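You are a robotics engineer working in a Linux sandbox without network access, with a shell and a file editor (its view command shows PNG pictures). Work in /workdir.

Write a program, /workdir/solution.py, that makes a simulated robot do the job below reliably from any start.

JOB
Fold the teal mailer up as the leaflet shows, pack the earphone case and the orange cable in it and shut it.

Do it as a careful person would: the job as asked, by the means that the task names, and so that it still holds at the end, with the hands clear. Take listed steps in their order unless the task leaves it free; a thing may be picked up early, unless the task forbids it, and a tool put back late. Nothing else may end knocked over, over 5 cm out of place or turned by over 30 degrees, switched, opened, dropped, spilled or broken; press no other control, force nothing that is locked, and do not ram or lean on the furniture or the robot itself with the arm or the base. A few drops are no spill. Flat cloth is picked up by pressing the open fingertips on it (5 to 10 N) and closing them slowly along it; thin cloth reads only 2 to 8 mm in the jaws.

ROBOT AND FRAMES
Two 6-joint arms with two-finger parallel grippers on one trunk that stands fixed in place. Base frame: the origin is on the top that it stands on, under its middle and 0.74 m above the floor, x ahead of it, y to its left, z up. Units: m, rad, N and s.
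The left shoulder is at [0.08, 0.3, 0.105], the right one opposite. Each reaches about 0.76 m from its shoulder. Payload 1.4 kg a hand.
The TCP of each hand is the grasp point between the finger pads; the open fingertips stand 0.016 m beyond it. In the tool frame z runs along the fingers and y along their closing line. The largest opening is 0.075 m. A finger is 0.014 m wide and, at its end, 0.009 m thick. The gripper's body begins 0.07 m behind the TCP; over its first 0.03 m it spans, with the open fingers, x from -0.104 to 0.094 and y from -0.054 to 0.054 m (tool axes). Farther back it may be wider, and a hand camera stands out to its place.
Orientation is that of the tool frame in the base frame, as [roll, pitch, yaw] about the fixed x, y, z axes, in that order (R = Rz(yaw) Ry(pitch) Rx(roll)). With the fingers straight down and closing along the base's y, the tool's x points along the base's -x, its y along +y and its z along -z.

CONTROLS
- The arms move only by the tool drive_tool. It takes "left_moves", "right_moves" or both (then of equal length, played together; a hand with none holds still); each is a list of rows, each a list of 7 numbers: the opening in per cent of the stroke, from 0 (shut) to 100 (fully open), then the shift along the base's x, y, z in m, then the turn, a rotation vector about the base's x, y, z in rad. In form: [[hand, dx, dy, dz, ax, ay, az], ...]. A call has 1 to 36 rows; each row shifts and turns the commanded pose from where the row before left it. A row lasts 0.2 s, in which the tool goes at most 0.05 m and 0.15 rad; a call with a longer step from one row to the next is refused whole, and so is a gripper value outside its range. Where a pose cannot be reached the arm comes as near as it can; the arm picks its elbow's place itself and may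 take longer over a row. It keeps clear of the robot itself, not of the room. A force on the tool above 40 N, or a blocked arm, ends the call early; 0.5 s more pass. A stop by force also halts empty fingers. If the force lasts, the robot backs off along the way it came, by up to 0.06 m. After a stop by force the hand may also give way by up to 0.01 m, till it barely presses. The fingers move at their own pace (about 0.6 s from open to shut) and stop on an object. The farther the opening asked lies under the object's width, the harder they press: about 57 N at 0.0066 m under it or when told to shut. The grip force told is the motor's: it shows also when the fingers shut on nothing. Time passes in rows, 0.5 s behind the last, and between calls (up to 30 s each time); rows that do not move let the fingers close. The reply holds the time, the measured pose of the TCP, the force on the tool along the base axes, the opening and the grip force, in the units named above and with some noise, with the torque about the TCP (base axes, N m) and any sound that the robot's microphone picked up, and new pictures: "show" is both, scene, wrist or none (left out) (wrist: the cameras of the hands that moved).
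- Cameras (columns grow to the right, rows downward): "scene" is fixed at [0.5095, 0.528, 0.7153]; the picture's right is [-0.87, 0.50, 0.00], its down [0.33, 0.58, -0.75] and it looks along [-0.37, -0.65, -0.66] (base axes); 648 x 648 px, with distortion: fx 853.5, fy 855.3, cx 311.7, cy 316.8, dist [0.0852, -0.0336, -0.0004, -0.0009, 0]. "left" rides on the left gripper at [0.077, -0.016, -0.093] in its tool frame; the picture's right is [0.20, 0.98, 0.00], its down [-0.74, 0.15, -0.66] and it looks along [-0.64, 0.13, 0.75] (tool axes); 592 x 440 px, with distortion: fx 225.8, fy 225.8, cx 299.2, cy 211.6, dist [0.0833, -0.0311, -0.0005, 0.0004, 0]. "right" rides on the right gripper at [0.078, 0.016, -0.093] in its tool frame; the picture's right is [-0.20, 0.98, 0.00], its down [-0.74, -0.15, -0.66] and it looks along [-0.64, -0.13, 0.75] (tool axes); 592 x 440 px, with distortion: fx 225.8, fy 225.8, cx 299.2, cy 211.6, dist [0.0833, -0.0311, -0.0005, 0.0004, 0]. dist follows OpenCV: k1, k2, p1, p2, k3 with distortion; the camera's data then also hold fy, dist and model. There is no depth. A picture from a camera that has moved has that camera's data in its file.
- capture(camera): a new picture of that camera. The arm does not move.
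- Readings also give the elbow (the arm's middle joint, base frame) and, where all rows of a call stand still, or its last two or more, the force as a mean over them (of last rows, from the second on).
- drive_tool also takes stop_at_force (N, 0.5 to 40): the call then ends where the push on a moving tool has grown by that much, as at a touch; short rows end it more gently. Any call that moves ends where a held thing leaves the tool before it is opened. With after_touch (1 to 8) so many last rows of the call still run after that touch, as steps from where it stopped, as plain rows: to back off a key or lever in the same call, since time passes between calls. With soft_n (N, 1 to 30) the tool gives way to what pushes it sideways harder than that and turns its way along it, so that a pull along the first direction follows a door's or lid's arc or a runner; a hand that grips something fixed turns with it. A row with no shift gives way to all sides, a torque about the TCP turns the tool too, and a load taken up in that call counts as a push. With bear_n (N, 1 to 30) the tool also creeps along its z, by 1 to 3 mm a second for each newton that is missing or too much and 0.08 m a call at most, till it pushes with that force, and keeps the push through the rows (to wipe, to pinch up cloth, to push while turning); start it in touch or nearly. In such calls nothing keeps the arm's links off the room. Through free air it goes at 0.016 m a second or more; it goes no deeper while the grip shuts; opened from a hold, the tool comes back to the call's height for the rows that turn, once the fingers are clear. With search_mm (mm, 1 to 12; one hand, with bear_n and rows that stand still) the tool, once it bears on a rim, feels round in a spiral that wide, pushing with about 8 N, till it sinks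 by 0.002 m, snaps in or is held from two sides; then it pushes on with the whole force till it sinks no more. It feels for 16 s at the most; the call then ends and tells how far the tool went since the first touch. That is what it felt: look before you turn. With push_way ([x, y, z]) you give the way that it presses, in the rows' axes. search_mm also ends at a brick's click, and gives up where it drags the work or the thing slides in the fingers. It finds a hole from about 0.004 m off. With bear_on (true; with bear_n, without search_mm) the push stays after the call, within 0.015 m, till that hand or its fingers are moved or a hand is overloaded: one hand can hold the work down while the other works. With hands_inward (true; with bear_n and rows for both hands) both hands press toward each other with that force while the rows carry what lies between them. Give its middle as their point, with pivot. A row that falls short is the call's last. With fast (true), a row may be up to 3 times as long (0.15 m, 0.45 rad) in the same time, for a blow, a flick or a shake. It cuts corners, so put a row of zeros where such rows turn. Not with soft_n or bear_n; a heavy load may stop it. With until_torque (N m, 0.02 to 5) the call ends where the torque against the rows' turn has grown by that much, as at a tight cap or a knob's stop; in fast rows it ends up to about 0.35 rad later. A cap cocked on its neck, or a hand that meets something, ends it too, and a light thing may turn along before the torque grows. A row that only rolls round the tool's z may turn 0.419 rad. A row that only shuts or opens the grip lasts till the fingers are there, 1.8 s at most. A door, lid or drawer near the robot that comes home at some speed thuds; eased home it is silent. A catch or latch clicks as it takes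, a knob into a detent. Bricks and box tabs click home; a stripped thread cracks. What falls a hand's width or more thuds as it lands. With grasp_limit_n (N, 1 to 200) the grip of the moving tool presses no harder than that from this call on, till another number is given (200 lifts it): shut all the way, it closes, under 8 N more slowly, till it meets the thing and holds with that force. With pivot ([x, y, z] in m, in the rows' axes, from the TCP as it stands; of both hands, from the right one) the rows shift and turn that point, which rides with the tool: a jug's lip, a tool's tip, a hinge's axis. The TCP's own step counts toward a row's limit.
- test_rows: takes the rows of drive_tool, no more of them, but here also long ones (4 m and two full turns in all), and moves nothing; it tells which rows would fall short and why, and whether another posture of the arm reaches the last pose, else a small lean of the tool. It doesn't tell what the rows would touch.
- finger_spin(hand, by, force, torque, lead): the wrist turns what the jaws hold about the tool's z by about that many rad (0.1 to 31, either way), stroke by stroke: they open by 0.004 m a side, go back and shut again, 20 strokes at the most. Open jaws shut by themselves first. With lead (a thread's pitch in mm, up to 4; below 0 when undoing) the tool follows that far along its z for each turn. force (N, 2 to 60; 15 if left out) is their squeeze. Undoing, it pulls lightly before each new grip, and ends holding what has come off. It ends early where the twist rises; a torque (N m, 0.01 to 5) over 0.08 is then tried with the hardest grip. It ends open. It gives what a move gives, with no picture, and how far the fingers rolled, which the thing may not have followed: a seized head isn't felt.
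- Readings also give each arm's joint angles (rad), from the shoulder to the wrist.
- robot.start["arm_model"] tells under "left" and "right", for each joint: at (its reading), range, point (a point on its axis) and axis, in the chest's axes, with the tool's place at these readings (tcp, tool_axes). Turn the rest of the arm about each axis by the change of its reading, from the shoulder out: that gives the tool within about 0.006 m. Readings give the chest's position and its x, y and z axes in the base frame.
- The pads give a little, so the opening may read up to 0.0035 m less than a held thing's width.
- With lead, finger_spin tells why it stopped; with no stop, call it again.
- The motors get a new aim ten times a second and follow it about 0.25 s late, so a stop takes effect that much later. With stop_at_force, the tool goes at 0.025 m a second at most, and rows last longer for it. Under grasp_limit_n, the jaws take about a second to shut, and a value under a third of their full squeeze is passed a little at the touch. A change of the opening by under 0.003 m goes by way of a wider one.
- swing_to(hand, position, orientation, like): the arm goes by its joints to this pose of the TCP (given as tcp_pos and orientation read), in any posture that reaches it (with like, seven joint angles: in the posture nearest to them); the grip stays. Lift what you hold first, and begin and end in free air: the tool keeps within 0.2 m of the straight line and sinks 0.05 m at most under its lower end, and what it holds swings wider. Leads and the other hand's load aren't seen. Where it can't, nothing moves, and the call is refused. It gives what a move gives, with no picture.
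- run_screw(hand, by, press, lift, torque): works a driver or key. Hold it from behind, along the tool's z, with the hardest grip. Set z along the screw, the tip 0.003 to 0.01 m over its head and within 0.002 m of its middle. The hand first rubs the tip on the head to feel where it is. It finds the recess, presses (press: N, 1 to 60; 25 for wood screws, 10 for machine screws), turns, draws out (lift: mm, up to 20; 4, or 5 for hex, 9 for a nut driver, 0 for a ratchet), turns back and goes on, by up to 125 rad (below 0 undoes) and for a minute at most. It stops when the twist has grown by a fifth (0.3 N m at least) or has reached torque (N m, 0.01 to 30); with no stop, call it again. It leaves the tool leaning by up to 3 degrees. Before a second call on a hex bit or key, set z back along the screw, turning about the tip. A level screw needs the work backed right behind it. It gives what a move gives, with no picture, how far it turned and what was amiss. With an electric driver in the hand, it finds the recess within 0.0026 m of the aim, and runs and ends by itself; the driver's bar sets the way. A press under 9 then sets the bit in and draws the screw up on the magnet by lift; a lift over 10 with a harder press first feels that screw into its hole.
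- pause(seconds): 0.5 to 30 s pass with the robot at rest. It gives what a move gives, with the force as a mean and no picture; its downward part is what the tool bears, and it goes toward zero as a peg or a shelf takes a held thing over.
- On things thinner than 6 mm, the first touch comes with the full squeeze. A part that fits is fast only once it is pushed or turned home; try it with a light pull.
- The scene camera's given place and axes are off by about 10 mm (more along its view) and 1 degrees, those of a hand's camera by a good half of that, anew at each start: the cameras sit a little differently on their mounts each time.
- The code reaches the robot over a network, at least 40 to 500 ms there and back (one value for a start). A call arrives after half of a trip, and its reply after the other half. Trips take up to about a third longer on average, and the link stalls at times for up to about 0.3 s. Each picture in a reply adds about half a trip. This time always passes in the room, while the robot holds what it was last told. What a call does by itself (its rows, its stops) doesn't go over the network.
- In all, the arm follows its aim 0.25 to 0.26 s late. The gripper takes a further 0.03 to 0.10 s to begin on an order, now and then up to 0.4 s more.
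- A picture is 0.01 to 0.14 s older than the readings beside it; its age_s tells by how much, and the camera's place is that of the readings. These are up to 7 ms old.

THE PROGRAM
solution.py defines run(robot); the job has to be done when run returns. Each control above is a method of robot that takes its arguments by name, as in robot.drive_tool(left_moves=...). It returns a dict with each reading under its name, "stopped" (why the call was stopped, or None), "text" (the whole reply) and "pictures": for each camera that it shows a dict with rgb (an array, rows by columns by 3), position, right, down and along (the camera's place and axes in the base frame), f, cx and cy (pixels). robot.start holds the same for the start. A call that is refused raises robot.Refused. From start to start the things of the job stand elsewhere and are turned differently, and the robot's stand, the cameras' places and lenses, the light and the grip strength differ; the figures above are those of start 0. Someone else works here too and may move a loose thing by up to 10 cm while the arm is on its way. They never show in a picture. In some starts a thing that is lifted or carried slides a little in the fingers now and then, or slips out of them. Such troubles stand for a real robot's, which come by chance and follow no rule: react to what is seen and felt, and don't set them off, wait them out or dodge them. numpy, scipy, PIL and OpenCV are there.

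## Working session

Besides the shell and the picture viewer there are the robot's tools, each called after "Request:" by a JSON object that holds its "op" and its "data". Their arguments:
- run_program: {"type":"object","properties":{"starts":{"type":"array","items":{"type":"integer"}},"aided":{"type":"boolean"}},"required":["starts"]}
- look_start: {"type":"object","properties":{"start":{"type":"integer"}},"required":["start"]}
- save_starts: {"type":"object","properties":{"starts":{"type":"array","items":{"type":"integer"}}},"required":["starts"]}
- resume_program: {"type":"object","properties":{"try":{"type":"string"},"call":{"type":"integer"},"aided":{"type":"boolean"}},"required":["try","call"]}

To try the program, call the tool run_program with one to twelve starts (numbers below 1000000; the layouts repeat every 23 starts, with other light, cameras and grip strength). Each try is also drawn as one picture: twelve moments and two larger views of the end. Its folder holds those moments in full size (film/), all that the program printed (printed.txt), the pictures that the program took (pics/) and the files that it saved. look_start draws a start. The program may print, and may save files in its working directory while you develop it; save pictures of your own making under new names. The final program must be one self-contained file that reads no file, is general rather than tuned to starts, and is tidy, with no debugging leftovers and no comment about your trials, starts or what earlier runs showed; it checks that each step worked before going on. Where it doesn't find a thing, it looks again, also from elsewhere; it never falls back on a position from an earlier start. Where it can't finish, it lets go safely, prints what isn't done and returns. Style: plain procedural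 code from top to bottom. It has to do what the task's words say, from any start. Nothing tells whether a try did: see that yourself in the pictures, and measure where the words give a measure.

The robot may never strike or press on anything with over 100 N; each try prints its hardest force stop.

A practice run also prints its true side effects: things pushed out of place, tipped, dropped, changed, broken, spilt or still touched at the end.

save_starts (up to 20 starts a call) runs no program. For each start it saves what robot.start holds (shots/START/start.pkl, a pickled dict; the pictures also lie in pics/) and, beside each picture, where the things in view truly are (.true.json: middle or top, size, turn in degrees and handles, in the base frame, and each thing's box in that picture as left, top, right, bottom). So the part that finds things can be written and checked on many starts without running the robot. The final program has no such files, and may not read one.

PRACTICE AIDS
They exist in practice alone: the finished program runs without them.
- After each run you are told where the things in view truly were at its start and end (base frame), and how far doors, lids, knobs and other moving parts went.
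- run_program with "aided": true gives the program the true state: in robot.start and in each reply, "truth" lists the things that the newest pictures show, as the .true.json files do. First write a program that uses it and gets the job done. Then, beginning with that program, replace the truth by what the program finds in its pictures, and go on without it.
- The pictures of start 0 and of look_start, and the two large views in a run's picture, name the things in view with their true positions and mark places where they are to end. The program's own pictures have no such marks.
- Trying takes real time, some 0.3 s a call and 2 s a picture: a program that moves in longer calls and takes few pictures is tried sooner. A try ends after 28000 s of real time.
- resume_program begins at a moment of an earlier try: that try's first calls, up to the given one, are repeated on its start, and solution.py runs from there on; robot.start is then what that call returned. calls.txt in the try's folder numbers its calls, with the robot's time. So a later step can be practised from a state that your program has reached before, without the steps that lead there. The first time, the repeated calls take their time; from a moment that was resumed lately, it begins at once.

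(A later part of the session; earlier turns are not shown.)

Request:
{"op": "run_program", "data": {"starts": [40,57,42,67,51,52,24,64,63,70,84,71], "aided": true}}

```text
start 40: the program ran to its end; ended at 541 s after 266 calls; force stops 0; side effects: none; picture: runs/095_start40/film.png
truly, at the start (base frame, m): teal mailer middle [0.151, -0.102, 0.002], turned 113.0 degrees; earphone case middle [0.151, 0.207, 0.01], turned 90.0 degrees; teal mailer inside top [0.147, -0.103, 0.003], turned 113.0 degrees; orange cable middle [0.187, -0.385, 0.009], turned 162.0 degrees; yellow cloth middle [0.131, -0.615, 0.006]; blue towel middle [-0.143, -0.617, 0.01]; teal mailer right front ear middle [0.185, 0.038, 0.002], turned to -0.0 degrees (shut 90.0, open 0.0); teal mailer left inner wall middle [0.228, -0.28, 0.002], turned to 0.0 degrees (shut 90.0, open 0.0); teal mailer left wall top middle [0.214, -0.249, 0.002], turned to 0.0 degrees (shut 90.0, open 0.0); teal mailer right inner wall middle [0.074, 0.076, 0.002], turned to 0.0 degrees (shut 90.0, open 0.0); teal mailer right wall top middle [0.087, 0.045, 0.002], turned to 0.0 degrees (shut 90.0, open 0.0); teal mailer left lid wing middle [0.032, -0.268, 0.002], turned to 0.0 degrees (shut 90.0, open 0.0); teal mailer left back ear middle [0.117, -0.242, 0.002], turned to 0.0 degrees (shut 90.0, open 0.0); teal mailer front wall middle [0.231, -0.067, 0.002], turned to 0.0 degrees (shut 90.0, open 0.0); teal mailer right outer wall middle [0.101, 0.013, 0.002], turned to -0.0 degrees (shut 90.0, open 0.0); teal mailer left outer wall middle [0.2, -0.217, 0.002], turned to -0.0 degrees (shut 90.0, open 0.0)
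truly, at the end (base frame, m): teal mailer middle [0.35, 0.204, -0.655], turned 83.0 degrees; earphone case middle [0.215, 0.311, 0.01], turned 105.0 degrees; teal mailer inside top [0.353, 0.203, -0.652], turned 83.0 degrees; yellow cloth middle [0.131, -0.615, 0.006]
truly, parts that move: teal mailer right front ear turns from 90 (shut) to 0 (open) degrees: -0 at the start, -42.5 to 0.7 on the way, -17.8 at the end; teal mailer left inner wall turns from 90 (shut) to 0 (open) degrees: 0 at the start, 0 to 0.1 on the way, 0.1 at the end; teal mailer left wall top turns from 90 (shut) to 0 (open) degrees: 0 at the start, 0 to 1 on the way, 0.9 at the end; teal mailer right inner wall turns from 90 (shut) to 0 (open) degrees: 0 at the start, 0 to 0 on the way, -0 at the end; teal mailer right wall top turns from 90 (shut) to 0 (open) degrees: 0 at the start, 0 to 0.8 on the way, 0.8 at the end; teal mailer left lid wing turns from 90 (shut) to 0 (open) degrees: 0 at the start, 0 to 25.6 on the way, 8.6 at the end; teal mailer left back ear turns from 90 (shut) to 0 (open) degrees: 0 at the start, -71.8 to 0.9 on the way, -38.7 at the end; teal mailer front wall turns from 90 (shut) to 0 (open) degrees: 0 at the start, -1.6 to 150.4 on the way, 72.3 at the end

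start 57: the program ran to its end; ended at 316 s after 170 calls; force stops 0; side effects: parcel on the floor; picture: runs/095_start57/film.png
truly, at the start (base frame, m): teal mailer middle [0.231, -0.186, 0.002], turned 55.0 degrees; earphone case middle [0.147, 0.177, 0.01], turned 77.0 degrees; teal mailer inside top [0.228, -0.184, 0.003], turned 55.0 degrees; orange cable middle [0.149, -0.448, 0.009], turned -159.0 degrees; teal mailer front wall middle [0.303, -0.236, 0.002], turned to 0.0 degrees (shut 90.0, open 0.0); teal mailer right front ear middle [0.368, -0.141, 0.002], turned to -0.0 degrees (shut 90.0, open 0.0); teal mailer left front ear middle [0.237, -0.33, 0.002], turned to -0.0 degrees (shut 90.0, open 0.0); teal mailer right outer wall middle [0.302, -0.083, 0.002], turned to -0.0 degrees (shut 90.0, open 0.0); teal mailer left outer wall middle [0.16, -0.289, 0.002], turned to -0.0 degrees (shut 90.0, open 0.0); teal mailer right wall top middle [0.322, -0.055, 0.002], turned to 0.0 degrees (shut 90.0, open 0.0); teal mailer left wall top middle [0.14, -0.318, 0.002], turned to 0.0 degrees (shut 90.0, open 0.0); teal mailer right inner wall middle [0.342, -0.026, 0.002], turned to 0.0 degrees (shut 90.0, open 0.0); teal mailer left inner wall middle [0.121, -0.346, 0.002], turned to 0.0 degrees (shut 90.0, open 0.0); teal mailer back wall middle [0.159, -0.136, 0.002], turned to -0.0 degrees (shut 90.0, open 0.0); teal mailer right back ear middle [0.225, -0.042, 0.002], turned to 0.0 degrees (shut 90.0, open 0.0); teal mailer left back ear middle [0.094, -0.231, 0.002], turned to 0.0 degrees (shut 90.0, open 0.0)
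truly, at the end (base frame, m): teal mailer middle [0.826, 0.021, -0.673], turned 41.0 degrees; earphone case middle [0.245, 0.287, 0.01], turned 99.0 degrees; orange cable middle [0.149, -0.448, 0.009], turned -159.0 degrees; leaflet middle [-0.22, -0.1, 0.133], turned 84.0 degrees; blue towel middle [-0.093, -0.617, 0.01]; yellow cloth middle [0.181, -0.615, 0.006]
truly, parts that move: teal mailer front wall turns from 90 (shut) to 0 (open) degrees: 0 at the start, -1.8 to 150.2 on the way, 89.5 at the end; teal mailer right front ear turns from 90 (shut) to 0 (open) degrees: -0 at the start, -41.7 to -0 on the way, -17.1 at the end; teal mailer left front ear turns from 90 (shut) to 0 (open) degrees: -0 at the start, -35.3 to 0.1 on the way, -17.8 at the end; teal mailer right outer wall turns from 90 (shut) to 0 (open) degrees: -0 at the start, -0 to 0.9 on the way, 0 at the end; teal mailer left outer wall turns from 90 (shut) to 0 (open) degrees: -0 at the start, -0 to 0.1 on the way, 0 at the end; teal mailer right wall top turns from 90 (shut) to 0 (open) degrees: 0 at the start, 0 to 0.7 on the way, 0.6 at the end; teal mailer left wall top turns from 90 (shut) to 0 (open) degrees: 0 at the start, 0 to 1.3 on the way, 1.3 at the end; teal mailer right inner wall turns from 90 (shut) to 0 (open) degrees: 0 at the start, 0 to 0 on the way, -0 at the end

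start 42: the program ran to its end; ended at 1341 s after 745 calls; force stops 0; side effects: none; picture: runs/095_start42/film.png
truly, at the start (base frame, m): teal mailer middle [0.257, -0.153, 0.002], turned 69.0 degrees; earphone case middle [0.131, 0.174, 0.01], turned 73.0 degrees; teal mailer inside top [0.253, -0.152, 0.003], turned 69.0 degrees; orange cable middle [0.136, -0.447, 0.009], turned -179.0 degrees; teal mailer left front ear middle [0.298, -0.292, 0.002], turned to -0.0 degrees (shut 90.0, open 0.0); teal mailer front wall middle [0.339, -0.184, 0.002], turned to 0.0 degrees (shut 90.0, open 0.0); teal mailer left outer wall middle [0.213, -0.27, 0.002], turned to -0.0 degrees (shut 90.0, open 0.0); teal mailer left wall top middle [0.201, -0.303, 0.002], turned to 0.0 degrees (shut 90.0, open 0.0); teal mailer left inner wall middle [0.189, -0.335, 0.002], turned to 0.0 degrees (shut 90.0, open 0.0); teal mailer right front ear middle [0.379, -0.076, 0.002], turned to -0.0 degrees (shut 90.0, open 0.0); teal mailer right inner wall middle [0.325, 0.028, 0.002], turned to 0.0 degrees (shut 90.0, open 0.0); teal mailer left back ear middle [0.135, -0.23, 0.002], turned to 0.0 degrees (shut 90.0, open 0.0); teal mailer right outer wall middle [0.301, -0.036, 0.002], turned to -0.0 degrees (shut 90.0, open 0.0); teal mailer back wall middle [0.174, -0.122, 0.002], turned to -0.0 degrees (shut 90.0, open 0.0); teal mailer right wall top middle [0.313, -0.004, 0.002], turned to 0.0 degrees (shut 90.0, open 0.0); teal mailer right back ear middle [0.216, -0.015, 0.002], turned to 0.0 degrees (shut 90.0, open 0.0)
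truly, at the end (base frame, m): teal mailer middle [0.325, 0.047, 0.002], turned 94.0 degrees; earphone case middle [0.35, 0.095, 0.013], turned 93.0 degrees; teal mailer inside top [0.321, 0.046, 0.003], turned 94.0 degrees; orange cable middle [0.296, 0.03, 0.012], turned -93.0 degrees; teal mailer right lid wing middle [0.29, 0.121, 0.119], turned to 103.3 degrees (shut 90.0, open 0.0); teal mailer right wall top middle [0.319, 0.137, 0.065], turned to 79.2 degrees (shut 90.0, open 0.0); teal mailer right outer wall middle [0.319, 0.14, 0.033], turned to 89.7 degrees (shut 90.0, open 0.0); teal mailer right inner wall middle [0.32, 0.133, 0.035], turned to 100.0 degrees (shut 90.0, open 0.0); teal mailer right front ear middle [0.354, 0.139, 0.034], turned to 89.5 degrees (shut 90.0, open 0.0); teal mailer left lid wing middle [0.3, -0.032, 0.119], turned to 103.4 degrees (shut 90.0, open 0.0); teal mailer tuck flap middle [0.293, 0.045, 0.196], turned to 37.1 degrees (shut 90.0, open 0.0); teal mailer lid middle [0.273, 0.043, 0.119], turned to 1.6 degrees (shut 90.0, open 0.0); teal mailer left wall top middle [0.331, -0.043, 0.065], turned to 82.4 degrees (shut 90.0, open 0.0); teal mailer left outer wall middle [0.331, -0.047, 0.033], turned to 89.6 degrees (shut 90.0, open 0.0); teal mailer left inner wall middle [0.331, -0.04, 0.034], turned to 96.9 degrees (shut 90.0, open 0.0); teal mailer left front ear middle [0.365, -0.041, 0.034], turned to 89.5 degrees (shut 90.0, open 0.0)
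truly, parts that move: teal mailer left front ear turns from 90 (shut) to 0 (open) degrees: -0 at the start, -38.2 to 166.5 on the way, 89.5 at the end; teal mailer front wall turns from 90 (shut) to 0 (open) degrees: 0 at the start, -6.4 to 150.9 on the way, 84.7 at the end; teal mailer left outer wall turns from 90 (shut) to 0 (open) degrees: -0 at the start, -0 to 90.6 on the way, 89.6 at the end; teal mailer left wall top turns from 90 (shut) to 0 (open) degrees: 0 at the start, 0 to 88.6 on the way, 82.4 at the end; teal mailer left inner wall turns from 90 (shut) to 0 (open) degrees: 0 at the start, 0 to 112.7 on the way, 96.9 at the end; teal mailer right front ear turns from 90 (shut) to 0 (open) degrees: -0 at the start, -44.3 to 160.2 on the way, 89.5 at the end; teal mailer right inner wall turns from 90 (shut) to 0 (open) degrees: 0 at the start, 0 to 110.4 on the way, 100 at the end; teal mailer left back ear turns from 90 (shut) to 0 (open) degrees: 0 at the start, -37.4 to 166.3 on the way, 89.5 at the end

start 67: the program ran to its end; ended at 419 s after 190 calls; force stops 0; side effects: none; picture: runs/095_start67/film.png
truly, at the start (base frame, m): teal mailer middle [0.245, -0.119, 0.002], turned 109.0 degrees; earphone case middle [0.174, 0.173, 0.01], turned 111.0 degrees; teal mailer inside top [0.242, -0.121, 0.003], turned 109.0 degrees; orange cable middle [0.136, -0.423, 0.009], turned 153.0 degrees; yellow cloth middle [0.181, -0.615, 0.006]; blue towel middle [-0.093, -0.617, 0.01]; teal mailer left lid wing middle [0.116, -0.277, 0.002], turned to 0.0 degrees (shut 90.0, open 0.0); teal mailer right front ear middle [0.289, 0.018, 0.002], turned to -0.0 degrees (shut 90.0, open 0.0); teal mailer right inner wall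 middle [0.181, 0.064, 0.002], turned to 0.0 degrees (shut 90.0, open 0.0); teal mailer right wall top middle [0.192, 0.031, 0.002], turned to 0.0 degrees (shut 90.0, open 0.0); teal mailer left back ear middle [0.202, -0.257, 0.002], turned to 0.0 degrees (shut 90.0, open 0.0); teal mailer right outer wall middle [0.204, -0.001, 0.002], turned to -0.0 degrees (shut 90.0, open 0.0); teal mailer left inner wall middle [0.31, -0.302, 0.002], turned to 0.0 degrees (shut 90.0, open 0.0); teal mailer tuck flap middle [0.003, -0.205, 0.002], turned to -0.0 degrees (shut 90.0, open 0.0); teal mailer left wall top middle [0.299, -0.27, 0.002], turned to 0.0 degrees (shut 90.0, open 0.0); teal mailer lid middle [0.081, -0.177, 0.002], turned to -0.0 degrees (shut 90.0, open 0.0)
truly, at the end (base frame, m): teal mailer middle [0.26, 0.254, 0.002], turned 155.0 degrees; earphone case middle [0.064, 0.257, 0.01], turned 141.0 degrees; teal mailer inside top [0.258, 0.25, 0.003], turned 155.0 degrees; orange cable middle [0.136, -0.423, 0.009], turned 153.0 degrees; teal mailer right lid wing middle [0.138, 0.241, 0.12], turned to -1.2 degrees (shut 90.0, open 0.0); teal mailer tuck flap middle [0.231, 0.193, 0.202], turned to -0.3 degrees (shut 90.0, open 0.0); teal mailer lid middle [0.233, 0.197, 0.119], turned to -0.2 degrees (shut 90.0, open 0.0); teal mailer right front ear middle [0.189, 0.368, 0.029], turned to -22.5 degrees (shut 90.0, open 0.0); teal mailer right back ear middle [0.129, 0.238, 0.031], turned to -28.0 degrees (shut 90.0, open 0.0); teal mailer right outer wall middle [0.147, 0.307, 0.002], turned to 0.0 degrees (shut 90.0, open 0.0); teal mailer right wall top middle [0.115, 0.322, 0.002], turned to -0.0 degrees (shut 90.0, open 0.0); teal mailer right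 inner wall middle [0.084, 0.337, 0.002], turned to -0.0 degrees (shut 90.0, open 0.0); teal mailer front wall middle [0.287, 0.311, 0.032], turned to 76.5 degrees (shut 90.0, open 0.0); teal mailer back wall middle [0.235, 0.201, 0.033], turned to 87.1 degrees (shut 90.0, open 0.0); teal mailer left lid wing middle [0.33, 0.166, 0.12], turned to 36.6 degrees (shut 90.0, open 0.0); teal mailer left back ear middle [0.328, 0.141, 0.031], turned to -36.2 degrees (shut 90.0, open 0.0)
truly, parts that move: teal mailer left lid wing turns from 90 (shut) to 0 (open) degrees: 0 at the start, 0 to 66.8 on the way, 36.6 at the end; teal mailer right front ear turns from 90 (shut) to 0 (open) degrees: -0 at the start, -43.5 to -0 on the way, -22.5 at the end; teal mailer right inner wall turns from 90 (shut) to 0 (open) degrees: 0 at the start, -0.1 to 0 on the way, -0 at the end; teal mailer right wall top turns from 90 (shut) to 0 (open) degrees: 0 at the start, -0.2 to 0.7 on the way, -0 at the end; teal mailer left back ear turns from 90 (shut) to 0 (open) degrees: 0 at the start, -71 to 0.2 on the way, -36.2 at the end; teal mailer right outer wall turns from 90 (shut) to 0 (open) degrees: -0 at the start, -1.1 to 0.9 on the way, 0 at the end; teal mailer left inner wall turns from 90 (shut) to 0 (open) degrees: 0 at the start, 0 to 0.2 on the way, 0.1 at the end; teal mailer tuck flap turns from 90 (shut) to 0 (open) degrees: -0 at the start, -3.9 to -0 on the way, -0.3 at the end

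start 51: the program ran to its end; ended at 368 s after 185 calls; force stops 0; side effects: parcel on the floor; picture: runs/095_start51/film.png
truly, at the start (base frame, m): teal mailer middle [0.24, -0.095, 0.002], turned 106.0 degrees; earphone case middle [0.168, 0.185, 0.01], turned 120.0 degrees; teal mailer inside top [0.236, -0.096, 0.003], turned 106.0 degrees; orange cable middle [0.144, -0.433, 0.009], turned 154.0 degrees; yellow cloth middle [0.181, -0.615, 0.006]; blue towel middle [-0.093, -0.617, 0.01]; teal mailer right front ear middle [0.292, 0.04, 0.002], turned to -0.0 degrees (shut 90.0, open 0.0); teal mailer right inner wall middle [0.187, 0.092, 0.002], turned to 0.0 degrees (shut 90.0, open 0.0); teal mailer right wall top middle [0.196, 0.059, 0.002], turned to 0.0 degrees (shut 90.0, open 0.0); teal mailer right outer wall middle [0.206, 0.025, 0.002], turned to -0.0 degrees (shut 90.0, open 0.0); teal mailer front wall middle [0.324, -0.071, 0.002], turned to 0.0 degrees (shut 90.0, open 0.0); teal mailer left lid wing middle [0.101, -0.244, 0.002], turned to 0.0 degrees (shut 90.0, open 0.0); teal mailer right back ear middle [0.125, -0.008, 0.002], turned to 0.0 degrees (shut 90.0, open 0.0); teal mailer left inner wall middle [0.294, -0.281, 0.002], turned to 0.0 degrees (shut 90.0, open 0.0); teal mailer left back ear middle [0.188, -0.229, 0.002], turned to 0.0 degrees (shut 90.0, open 0.0)
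truly, at the end (base frame, m): teal mailer middle [0.443, 0.01, -0.738], turned 131.0 degrees; earphone case middle [0.245, 0.29, 0.01], turned 101.0 degrees; yellow cloth middle [0.181, -0.615, 0.006]
truly, parts that move: teal mailer right front ear turns from 90 (shut) to 0 (open) degrees: -0 at the start, -42 to 9.2 on the way, 1.9 at the end; teal mailer right inner wall turns from 90 (shut) to 0 (open) degrees: 0 at the start, 0 to 0.1 on the way, 0.1 at the end; teal mailer right wall top turns from 90 (shut) to 0 (open) degrees: 0 at the start, 0 to 1.4 on the way, 0.6 at the end; teal mailer right outer wall turns from 90 (shut) to 0 (open) degrees: -0 at the start, -0.1 to 0.9 on the way, 0.2 at the end; teal mailer front wall turns from 90 (shut) to 0 (open) degrees: 0 at the start, -6.4 to 150.3 on the way, 87.5 at the end; teal mailer left lid wing turns from 90 (shut) to 0 (open) degrees: 0 at the start, 0 to 110.3 on the way, 46.1 at the end; teal mailer right back ear turns from 90 (shut) to 0 (open) degrees: 0 at the start, -9.2 to 1.2 on the way, 1.2 at the end; teal mailer left inner wall turns from 90 (shut) to 0 (open) degrees: 0 at the start, 0 to 0.1 on the way, 0.1 at the end

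start 52: the program ran to its end; ended at 301 s after 150 calls; force stops 0; side effects: none; picture: runs/095_start52/film.png
truly, at the start (base frame, m): teal mailer middle [0.208, -0.114, 0.002], turned 101.0 degrees; earphone case middle [0.165, 0.182, 0.01], turned 92.0 degrees; teal mailer inside top [0.204, -0.114, 0.003], turned 101.0 degrees; orange cable middle [0.152, -0.439, 0.009], turned 156.0 degrees; teal mailer left front ear middle [0.314, -0.21, 0.002], turned to -0.0 degrees (shut 90.0, open 0.0); teal mailer left inner wall middle [0.244, -0.304, 0.002], turned to 0.0 degrees (shut 90.0, open 0.0); teal mailer left wall top middle [0.238, -0.271, 0.002], turned to 0.0 degrees (shut 90.0, open 0.0); teal mailer left outer wall middle [0.231, -0.236, 0.002], turned to -0.0 degrees (shut 90.0, open 0.0); teal mailer front wall middle [0.294, -0.097, 0.002], turned to 0.0 degrees (shut 90.0, open 0.0); teal mailer left back ear middle [0.144, -0.243, 0.002], turned to 0.0 degrees (shut 90.0, open 0.0); teal mailer right front ear middle [0.272, 0.015, 0.002], turned to -0.0 degrees (shut 90.0, open 0.0); teal mailer right inner wall middle [0.172, 0.077, 0.002], turned to 0.0 degrees (shut 90.0, open 0.0); teal mailer back wall middle [0.121, -0.13, 0.002], turned to -0.0 degrees (shut 90.0, open 0.0); teal mailer right wall top middle [0.178, 0.043, 0.002], turned to 0.0 degrees (shut 90.0, open 0.0); teal mailer left lid wing middle [0.056, -0.25, 0.002], turned to 0.0 degrees (shut 90.0, open 0.0); teal mailer right outer wall middle [0.185, 0.009, 0.002], turned to -0.0 degrees (shut 90.0, open 0.0)
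truly, at the end (base frame, m): teal mailer middle [0.5, 0.286, -0.657], turned 17.0 degrees; earphone case middle [0.24, 0.289, 0.01], turned 101.0 degrees; yellow cloth middle [0.181, -0.615, 0.006]
truly, parts that move: teal mailer left front ear turns from 90 (shut) to 0 (open) degrees: -0 at the start, -43.2 to -0 on the way, -22.8 at the end; teal mailer left inner wall turns from 90 (shut) to 0 (open) degrees: 0 at the start, 0 to 0 on the way, 0 at the end; teal mailer left wall top turns from 90 (shut) to 0 (open) degrees: 0 at the start, 0 to 1.3 on the way, 1.1 at the end; teal mailer left outer wall turns from 90 (shut) to 0 (open) degrees: -0 at the start, -0 to 0.1 on the way, 0 at the end; teal mailer front wall turns from 90 (shut) to 0 (open) degrees: 0 at the start, -2.3 to 151.3 on the way, 90.3 at the end; teal mailer left back ear turns from 90 (shut) to 0 (open) degrees: 0 at the start, -24.4 to 0.1 on the way, -8.2 at the end; teal mailer right front ear turns from 90 (shut) to 0 (open) degrees: -0 at the start, -46.1 to -0 on the way, -17.2 at the end; teal mailer right inner wall turns from 90 (shut) to 0 (open) degrees: 0 at the start, 0 to 0.1 on the way, 0.1 at the end

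start 24: the program ran to its end; ended at 311 s after 141 calls; force stops 0; side effects: parcel on the floor; picture: runs/095_start24/film.png
truly, at the start (base frame, m): teal mailer middle [0.215, 0.088, 0.002], turned 58.0 degrees; earphone case middle [0.202, 0.36, 0.01], turned 111.0 degrees; teal mailer inside top [0.212, 0.09, 0.003], turned 58.0 degrees; orange cable middle [0.177, -0.243, 0.009], turned 172.0 degrees; yellow cloth middle [0.181, -0.465, 0.006]; teal mailer left front ear middle [0.227, -0.055, 0.002], turned to -0.0 degrees (shut 90.0, open 0.0); teal mailer right lid wing middle [0.124, 0.271, 0.002], turned to 0.0 degrees (shut 90.0, open 0.0); teal mailer front wall middle [0.289, 0.041, 0.002], turned to 0.0 degrees (shut 90.0, open 0.0); teal mailer right inner wall middle [0.319, 0.252, 0.002], turned to 0.0 degrees (shut 90.0, open 0.0); teal mailer left inner wall middle [0.112, -0.076, 0.002], turned to 0.0 degrees (shut 90.0, open 0.0); teal mailer left wall top middle [0.13, -0.047, 0.002], turned to 0.0 degrees (shut 90.0, open 0.0); teal mailer right back ear middle [0.203, 0.232, 0.002], turned to 0.0 degrees (shut 90.0, open 0.0); teal mailer left outer wall middle [0.149, -0.018, 0.002], turned to -0.0 degrees (shut 90.0, open 0.0); teal mailer right wall top middle [0.301, 0.223, 0.002], turned to 0.0 degrees (shut 90.0, open 0.0); teal mailer right outer wall middle [0.282, 0.194, 0.002], turned to -0.0 degrees (shut 90.0, open 0.0)
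truly, at the end (base frame, m): earphone case middle [0.202, 0.36, 0.01], turned 111.0 degrees; orange cable middle [0.177, -0.243, 0.009], turned 172.0 degrees; yellow cloth middle [0.181, -0.465, 0.006]; blue towel middle [-0.093, -0.467, 0.01]
truly, parts that move: teal mailer left front ear turns from 90 (shut) to 0 (open) degrees: -0 at the start, -34.7 to -0 on the way, -17.1 at the end; teal mailer right lid wing turns from 90 (shut) to 0 (open) degrees: 0 at the start, 0 to 0.1 on the way, 0 at the end; teal mailer front wall turns from 90 (shut) to 0 (open) degrees: 0 at the start, -1.4 to 148.5 on the way, 86.4 at the end; teal mailer right inner wall turns from 90 (shut) to 0 (open) degrees: 0 at the start, 0 to 2.3 on the way, 1.8 at the end; teal mailer left inner wall turns from 90 (shut) to 0 (open) degrees: 0 at the start, 0 to 0.1 on the way, 0.1 at the end; teal mailer left wall top turns from 90 (shut) to 0 (open) degrees: 0 at the start, 0 to 0.2 on the way, 0.2 at the end; teal mailer right back ear turns from 90 (shut) to 0 (open) degrees: 0 at the start, -9.6 to 0.6 on the way, 0.6 at the end; teal mailer left outer wall turns from 90 (shut) to 0 (open) degrees: -0 at the start, -0.2 to 0.6 on the way, 0.2 at the end

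start 64: the program ran to its end; ended at 496 s after 228 calls; force stops 4, the hardest at 40 N; side effects: none; picture: runs/095_start64/film.png
truly, at the start (base frame, m): teal mailer middle [0.192, -0.151, 0.002], turned 69.0 degrees; earphone case middle [0.161, 0.177, 0.01], turned 73.0 degrees; teal mailer inside top [0.188, -0.15, 0.003], turned 69.0 degrees; orange cable middle [0.213, -0.431, 0.009], turned -179.0 degrees; yellow cloth middle [0.181, -0.615, 0.006]; teal mailer left inner wall middle [0.123, -0.333, 0.002], turned to 0.0 degrees (shut 90.0, open 0.0); teal mailer left wall top middle [0.135, -0.301, 0.002], turned to 0.0 degrees (shut 90.0, open 0.0); teal mailer left front ear middle [0.232, -0.29, 0.002], turned to -0.0 degrees (shut 90.0, open 0.0); teal mailer left outer wall middle [0.148, -0.268, 0.002], turned to -0.0 degrees (shut 90.0, open 0.0); blue towel middle [-0.093, -0.617, 0.01]; teal mailer right inner wall middle [0.261, 0.03, 0.002], turned to 0.0 degrees (shut 90.0, open 0.0); teal mailer left back ear middle [0.07, -0.228, 0.002], turned to 0.0 degrees (shut 90.0, open 0.0); teal mailer right wall top middle [0.249, -0.002, 0.002], turned to 0.0 degrees (shut 90.0, open 0.0); teal mailer front wall middle [0.274, -0.183, 0.002], turned to 0.0 degrees (shut 90.0, open 0.0); teal mailer right outer wall middle [0.237, -0.035, 0.002], turned to -0.0 degrees (shut 90.0, open 0.0); teal mailer right front ear middle [0.314, -0.075, 0.002], turned to -0.0 degrees (shut 90.0, open 0.0)
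truly, at the end (base frame, m): teal mailer middle [0.379, 0.104, -0.671], turned 146.0 degrees; earphone case middle [0.238, 0.295, 0.01], turned 101.0 degrees; teal mailer inside top [0.382, 0.107, -0.672], turned 146.0 degrees; orange cable middle [0.213, -0.431, 0.009], turned -179.0 degrees; leaflet middle [-0.208, -0.135, 0.133], turned 92.0 degrees; blue towel middle [-0.093, -0.617, 0.01]
truly, parts that move: teal mailer left inner wall turns from 90 (shut) to 0 (open) degrees: 0 at the start, -0.5 to 0.1 on the way, -0.4 at the end; teal mailer left wall top turns from 90 (shut) to 0 (open) degrees: 0 at the start, 0 to 0.5 on the way, 0.4 at the end; teal mailer left front ear turns from 90 (shut) to 0 (open) degrees: -0 at the start, -35.1 to -0 on the way, -17.7 at the end; teal mailer left outer wall turns from 90 (shut) to 0 (open) degrees: -0 at the start, -0 to 0.3 on the way, 0.3 at the end; teal mailer right inner wall turns from 90 (shut) to 0 (open) degrees: 0 at the start, 0 to 0.2 on the way, 0.2 at the end; teal mailer left back ear turns from 90 (shut) to 0 (open) degrees: 0 at the start, -8.6 to 0.1 on the way, -1.3 at the end; teal mailer right wall top turns from 90 (shut) to 0 (open) degrees: 0 at the start, 0 to 0.9 on the way, 0.6 at the end; teal mailer front wall turns from 90 (shut) to 0 (open) degrees: 0 at the start, -5.8 to 150 on the way, 87.7 at the end

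start 63: the program ran to its end; ended at 742 s after 337 calls; force stops 0; side effects: parcel flap is still touched; picture: runs/095_start63/film.png
truly, at the start (base frame, m): teal mailer middle [0.151, -0.102, 0.002], turned 113.0 degrees; earphone case middle [0.151, 0.207, 0.01], turned 90.0 degrees; teal mailer inside top [0.147, -0.103, 0.003], turned 113.0 degrees; orange cable middle [0.187, -0.385, 0.009], turned 162.0 degrees; yellow cloth middle [0.131, -0.615, 0.006]; teal mailer right front ear middle [0.185, 0.038, 0.002], turned to -0.0 degrees (shut 90.0, open 0.0); teal mailer left inner wall middle [0.228, -0.28, 0.002], turned to 0.0 degrees (shut 90.0, open 0.0); teal mailer left wall top middle [0.214, -0.249, 0.002], turned to 0.0 degrees (shut 90.0, open 0.0); teal mailer right inner wall middle [0.074, 0.076, 0.002], turned to 0.0 degrees (shut 90.0, open 0.0); teal mailer right wall top middle [0.087, 0.045, 0.002], turned to 0.0 degrees (shut 90.0, open 0.0); teal mailer left lid wing middle [0.032, -0.268, 0.002], turned to 0.0 degrees (shut 90.0, open 0.0); teal mailer front wall middle [0.231, -0.067, 0.002], turned to 0.0 degrees (shut 90.0, open 0.0); teal mailer left back ear middle [0.117, -0.242, 0.002], turned to 0.0 degrees (shut 90.0, open 0.0); teal mailer right outer wall middle [0.101, 0.013, 0.002], turned to -0.0 degrees (shut 90.0, open 0.0); teal mailer left outer wall middle [0.2, -0.217, 0.002], turned to -0.0 degrees (shut 90.0, open 0.0)
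truly, at the end (base frame, m): teal mailer middle [0.324, 0.067, 0.009], turned 90.0 degrees; earphone case middle [0.22, 0.31, 0.01], turned 113.0 degrees; teal mailer inside top [0.319, 0.066, 0.01], turned 90.0 degrees; orange cable middle [0.187, -0.385, 0.009], turned 162.0 degrees; teal mailer right inner wall middle [0.322, 0.261, 0.01], turned to -0.0 degrees (shut 90.0, open 0.0); teal mailer right wall top middle [0.322, 0.226, 0.009], turned to 0.8 degrees (shut 90.0, open 0.0); teal mailer right back ear middle [0.237, 0.181, 0.003], turned to 1.0 degrees (shut 90.0, open 0.0); teal mailer right outer wall middle [0.323, 0.192, 0.009], turned to -0.0 degrees (shut 90.0, open 0.0); teal mailer right front ear middle [0.383, 0.181, 0.048], turned to -17.3 degrees (shut 90.0, open 0.0); teal mailer right lid wing middle [0.151, 0.17, 0.018], turned to 0.0 degrees (shut 90.0, open 0.0); teal mailer left inner wall middle [0.325, -0.128, 0.01], turned to 0.0 degrees (shut 90.0, open 0.0); teal mailer left wall top middle [0.325, -0.093, 0.009], turned to 0.2 degrees (shut 90.0, open 0.0); teal mailer back wall middle [0.236, 0.066, 0.002], turned to 9.1 degrees (shut 90.0, open 0.0); teal mailer front wall middle [0.376, 0.067, 0.048], turned to 88.8 degrees (shut 90.0, open 0.0); teal mailer left outer wall middle [0.325, -0.058, 0.009], turned to 0.0 degrees (shut 90.0, open 0.0); teal mailer lid middle [0.152, 0.065, 0.018], turned to 14.4 degrees (shut 90.0, open 0.0)
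truly, parts that move: teal mailer right front ear turns from 90 (shut) to 0 (open) degrees: -0 at the start, -41.3 to 0.4 on the way, -17.3 at the end; teal mailer left inner wall turns from 90 (shut) to 0 (open) degrees: 0 at the start, 0 to 0.1 on the way, 0 at the end; teal mailer left wall top turns from 90 (shut) to 0 (open) degrees: 0 at the start, 0 to 0.3 on the way, 0.2 at the end; teal mailer right inner wall turns from 90 (shut) to 0 (open) degrees: 0 at the start, 0 to 0 on the way, -0 at the end; teal mailer right wall top turns from 90 (shut) to 0 (open) degrees: 0 at the start, 0 to 0.8 on the way, 0.8 at the end; teal mailer left lid wing turns from 90 (shut) to 0 (open) degrees: 0 at the start, 0 to 129.7 on the way, 57.7 at the end; teal mailer front wall turns from 90 (shut) to 0 (open) degrees: 0 at the start, -1.9 to 150.1 on the way, 88.8 at the end; teal mailer left back ear turns from 90 (shut) to 0 (open) degrees: 0 at the start, -9 to 0.1 on the way, 0 at the end

start 70: the program ran to its end; ended at 242 s after 118 calls; force stops 0; side effects: parcel on the floor; picture: runs/095_start70/film.png
truly, at the start (base frame, m): teal mailer middle [0.215, 0.088, 0.002], turned 58.0 degrees; earphone case middle [0.202, 0.36, 0.01], turned 111.0 degrees; teal mailer inside top [0.212, 0.09, 0.003], turned 58.0 degrees; orange cable middle [0.177, -0.243, 0.009], turned 172.0 degrees; yellow cloth middle [0.181, -0.465, 0.006]; teal mailer left front ear middle [0.227, -0.055, 0.002], turned to -0.0 degrees (shut 90.0, open 0.0); teal mailer right lid wing middle [0.124, 0.271, 0.002], turned to 0.0 degrees (shut 90.0, open 0.0); teal mailer front wall middle [0.289, 0.041, 0.002], turned to 0.0 degrees (shut 90.0, open 0.0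); teal mailer right inner wall middle [0.319, 0.252, 0.002], turned to 0.0 degrees (shut 90.0, open 0.0); teal mailer left inner wall middle [0.112, -0.076, 0.002], turned to 0.0 degrees (shut 90.0, open 0.0); teal mailer left wall top middle [0.13, -0.047, 0.002], turned to 0.0 degrees (shut 90.0, open 0.0); teal mailer right back ear middle [0.203, 0.232, 0.002], turned to 0.0 degrees (shut 90.0, open 0.0); teal mailer left outer wall middle [0.149, -0.018, 0.002], turned to -0.0 degrees (shut 90.0, open 0.0); teal mailer right wall top middle [0.301, 0.223, 0.002], turned to 0.0 degrees (shut 90.0, open 0.0); teal mailer right outer wall middle [0.282, 0.194, 0.002], turned to -0.0 degrees (shut 90.0, open 0.0)
truly, at the end (base frame, m): teal mailer middle [1.269, 0.237, -0.674], turned 135.0 degrees; earphone case middle [0.202, 0.36, 0.01], turned 111.0 degrees; teal mailer inside top [1.267, 0.236, -0.678], turned 135.0 degrees; orange cable middle [0.177, -0.243, 0.009], turned 172.0 degrees; yellow cloth middle [0.181, -0.465, 0.006]; blue towel middle [-0.093, -0.467, 0.01]
truly, parts that move: teal mailer left front ear turns from 90 (shut) to 0 (open) degrees: -0 at the start, -36.4 to -0 on the way, -18.3 at the end; teal mailer right lid wing turns from 90 (shut) to 0 (open) degrees: 0 at the start, -4.9 to 0.1 on the way, -1 at the end; teal mailer front wall turns from 90 (shut) to 0 (open) degrees: 0 at the start, -1.5 to 150.4 on the way, 89.7 at the end; teal mailer right inner wall turns from 90 (shut) to 0 (open) degrees: 0 at the start, 0 to 0 on the way, -0 at the end; teal mailer left inner wall turns from 90 (shut) to 0 (open) degrees: 0 at the start, 0 to 0 on the way, 0 at the end; teal mailer left wall top turns from 90 (shut) to 0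 (open) degrees: 0 at the start, 0 to 1.3 on the way, 1.2 at the end; teal mailer right back ear turns from 90 (shut) to 0 (open) degrees: 0 at the start, -51.8 to 0.1 on the way, -44.1 at the end; teal mailer left outer wall turns from 90 (shut) to 0 (open) degrees: -0 at the start, -0 to 0.1 on the way, 0 at the end

start 84: the program ran to its end; ended at 826 s after 464 calls; force stops 0; side effects: none; picture: runs/095_start84/film.png
truly, at the start (base frame, m): teal mailer middle [0.247, 0.07, 0.002], turned 121.0 degrees; earphone case middle [0.208, 0.341, 0.01], turned 81.0 degrees; teal mailer inside top [0.244, 0.068, 0.003], turned 121.0 degrees; orange cable middle [0.255, -0.263, 0.009], turned 170.0 degrees; teal mailer right front ear middle [0.263, 0.213, 0.002], turned to -0.0 degrees (shut 90.0, open 0.0); teal mailer front wall middle [0.323, 0.115, 0.002], turned to 0.0 degrees (shut 90.0, open 0.0); teal mailer left inner wall middle [0.346, -0.097, 0.002], turned to 0.0 degrees (shut 90.0, open 0.0); teal mailer left wall top middle [0.329, -0.068, 0.002], turned to 0.0 degrees (shut 90.0, open 0.0); teal mailer right outer wall middle [0.184, 0.177, 0.002], turned to -0.0 degrees (shut 90.0, open 0.0); teal mailer right wall top middle [0.166, 0.207, 0.002], turned to 0.0 degrees (shut 90.0, open 0.0); teal mailer right inner wall middle [0.149, 0.237, 0.002], turned to 0.0 degrees (shut 90.0, open 0.0); teal mailer left outer wall middle [0.311, -0.038, 0.002], turned to -0.0 degrees (shut 90.0, open 0.0); yellow cloth middle [0.181, -0.465, 0.006]; teal mailer left front ear middle [0.381, 0.015, 0.002], turned to -0.0 degrees (shut 90.0, open 0.0); teal mailer left back ear middle [0.232, -0.073, 0.002], turned to 0.0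 degrees (shut 90.0, open 0.0); teal mailer left lid wing middle [0.151, -0.11, 0.002], turned to 0.0 degrees (shut 90.0, open 0.0)
truly, at the end (base frame, m): teal mailer middle [0.314, 0.016, 0.002], turned 93.0 degrees; earphone case middle [0.208, 0.341, 0.01], turned 81.0 degrees; teal mailer inside top [0.31, 0.016, 0.003], turned 93.0 degrees; orange cable middle [0.255, -0.263, 0.009], turned 170.0 degrees; teal mailer right inner wall middle [0.305, 0.21, 0.002], turned to -0.1 degrees (shut 90.0, open 0.0); teal mailer right lid wing middle [0.235, 0.097, 0.121], turned to -83.6 degrees (shut 90.0, open 0.0); teal mailer left inner wall middle [0.323, -0.178, 0.002], turned to -0.1 degrees (shut 90.0, open 0.0); teal mailer right wall top middle [0.306, 0.176, 0.002], turned to 0.6 degrees (shut 90.0, open 0.0); teal mailer left lid wing middle [0.274, -0.09, 0.119], turned to 15.7 degrees (shut 90.0, open 0.0); teal mailer left wall top middle [0.322, -0.143, 0.002], turned to 0.6 degrees (shut 90.0, open 0.0); teal mailer right outer wall middle [0.308, 0.141, 0.002], turned to 0.0 degrees (shut 90.0, open 0.0); teal mailer right back ear middle [0.279, 0.099, 0.031], turned to 101.9 degrees (shut 90.0, open 0.0); teal mailer right front ear middle [0.343, 0.106, 0.033], turned to 94.3 degrees (shut 90.0, open 0.0); yellow cloth middle [0.181, -0.465, 0.006]; teal mailer left outer wall middle [0.32, -0.109, 0.002], turned to 0.2 degrees (shut 90.0, open 0.0); teal mailer left back ear middle [0.287, -0.07, 0.031], turned to 100.5 degrees (shut 90.0, open 0.0)
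truly, parts that move: teal mailer right front ear turns from 90 (shut) to 0 (open) degrees: -0 at the start, -43.4 to 163.9 on the way, 94.3 at the end; teal mailer front wall turns from 90 (shut) to 0 (open) degrees: 0 at the start, -1.7 to 150.6 on the way, 85.7 at the end; teal mailer left inner wall turns from 90 (shut) to 0 (open) degrees: 0 at the start, -0.1 to 0 on the way, -0.1 at the end; teal mailer left wall top turns from 90 (shut) to 0 (open) degrees: 0 at the start, 0 to 1.3 on the way, 0.6 at the end; teal mailer right outer wall turns from 90 (shut) to 0 (open) degrees: -0 at the start, -0.1 to 0.9 on the way, 0 at the end; teal mailer right wall top turns from 90 (shut) to 0 (open) degrees: 0 at the start, 0 to 1 on the way, 0.6 at the end; teal mailer right inner wall turns from 90 (shut) to 0 (open) degrees: 0 at the start, -0.1 to 0 on the way, -0.1 at the end; teal mailer left outer wall turns from 90 (shut) to 0 (open) degrees: -0 at the start, -0 to 0.2 on the way, 0.2 at the end

start 71: the program ran to its end; ended at 312 s after 164 calls; force stops 0; side effects: parcel on the floor; picture: runs/095_start71/film.png
truly, at the start (base frame, m): teal mailer middle [0.172, -0.02, 0.002], turned 127.0 degrees; earphone case middle [0.153, 0.23, 0.01], turned 104.0 degrees; teal mailer inside top [0.169, -0.023, 0.003], turned 127.0 degrees; orange cable middle [0.181, -0.431, 0.009], turned -164.0 degrees; yellow cloth middle [0.181, -0.615, 0.006]; teal mailer front wall middle [0.242, 0.032, 0.002], turned to 0.0 degrees (shut 90.0, open 0.0); blue towel middle [-0.093, -0.617, 0.01]; teal mailer left lid wing middle [0.094, -0.209, 0.002], turned to 0.0 degrees (shut 90.0, open 0.0); teal mailer left inner wall middle [0.287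, -0.176, 0.002], turned to 0.0 degrees (shut 90.0, open 0.0); teal mailer left back ear middle [0.171, -0.164, 0.002], turned to 0.0 degrees (shut 90.0, open 0.0); teal mailer left front ear middle [0.31, -0.061, 0.002], turned to -0.0 degrees (shut 90.0, open 0.0); teal mailer right outer wall middle [0.097, 0.08, 0.002], turned to -0.0 degrees (shut 90.0, open 0.0); teal mailer left wall top middle [0.267, -0.149, 0.002], turned to 0.0 degrees (shut 90.0, open 0.0); teal mailer right inner wall middle [0.056, 0.136, 0.002], turned to 0.0 degrees (shut 90.0, open 0.0); teal mailer left outer wall middle [0.246, -0.121, 0.002], turned to -0.0 degrees (shut 90.0, open 0.0); teal mailer tuck flap middle [-0.035, -0.173, 0.002], turned to -0.0 degrees (shut 90.0, open 0.0)
truly, at the end (base frame, m): teal mailer middle [0.843, -0.023, -0.679], turned 23.0 degrees; earphone case middle [0.236, 0.295, 0.01], turned 100.0 degrees; orange cable middle [0.181, -0.431, 0.009], turned -164.0 degrees; leaflet middle [-0.219, -0.11, 0.133], turned 87.0 degrees; yellow cloth middle [0.181, -0.615, 0.006]
truly, parts that move: teal mailer front wall turns from 90 (shut) to 0 (open) degrees: 0 at the start, -2.7 to 149.5 on the way, 89.1 at the end; teal mailer left lid wing turns from 90 (shut) to 0 (open) degrees: 0 at the start, 0 to 29.1 on the way, 11.3 at the end; teal mailer left inner wall turns from 90 (shut) to 0 (open) degrees: 0 at the start, 0 to 0 on the way, 0 at the end; teal mailer left back ear turns from 90 (shut) to 0 (open) degrees: 0 at the start, -22.8 to 0.1 on the way, -8.3 at the end; teal mailer left front ear turns from 90 (shut) to 0 (open) degrees: -0 at the start, -36.4 to -0 on the way, -18.4 at the end; teal mailer right outer wall turns from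 90 (shut) to 0 (open) degrees: -0 at the start, -0.1 to 0.2 on the way, 0 at the end; teal mailer left wall top turns from 90 (shut) to 0 (open) degrees: 0 at the start, 0 to 1.3 on the way, 1.3 at the end; teal mailer right inner wall turns from 90 (shut) to 0 (open) degrees: 0 at the start, 0 to 0 on the way, -0 at the end
```

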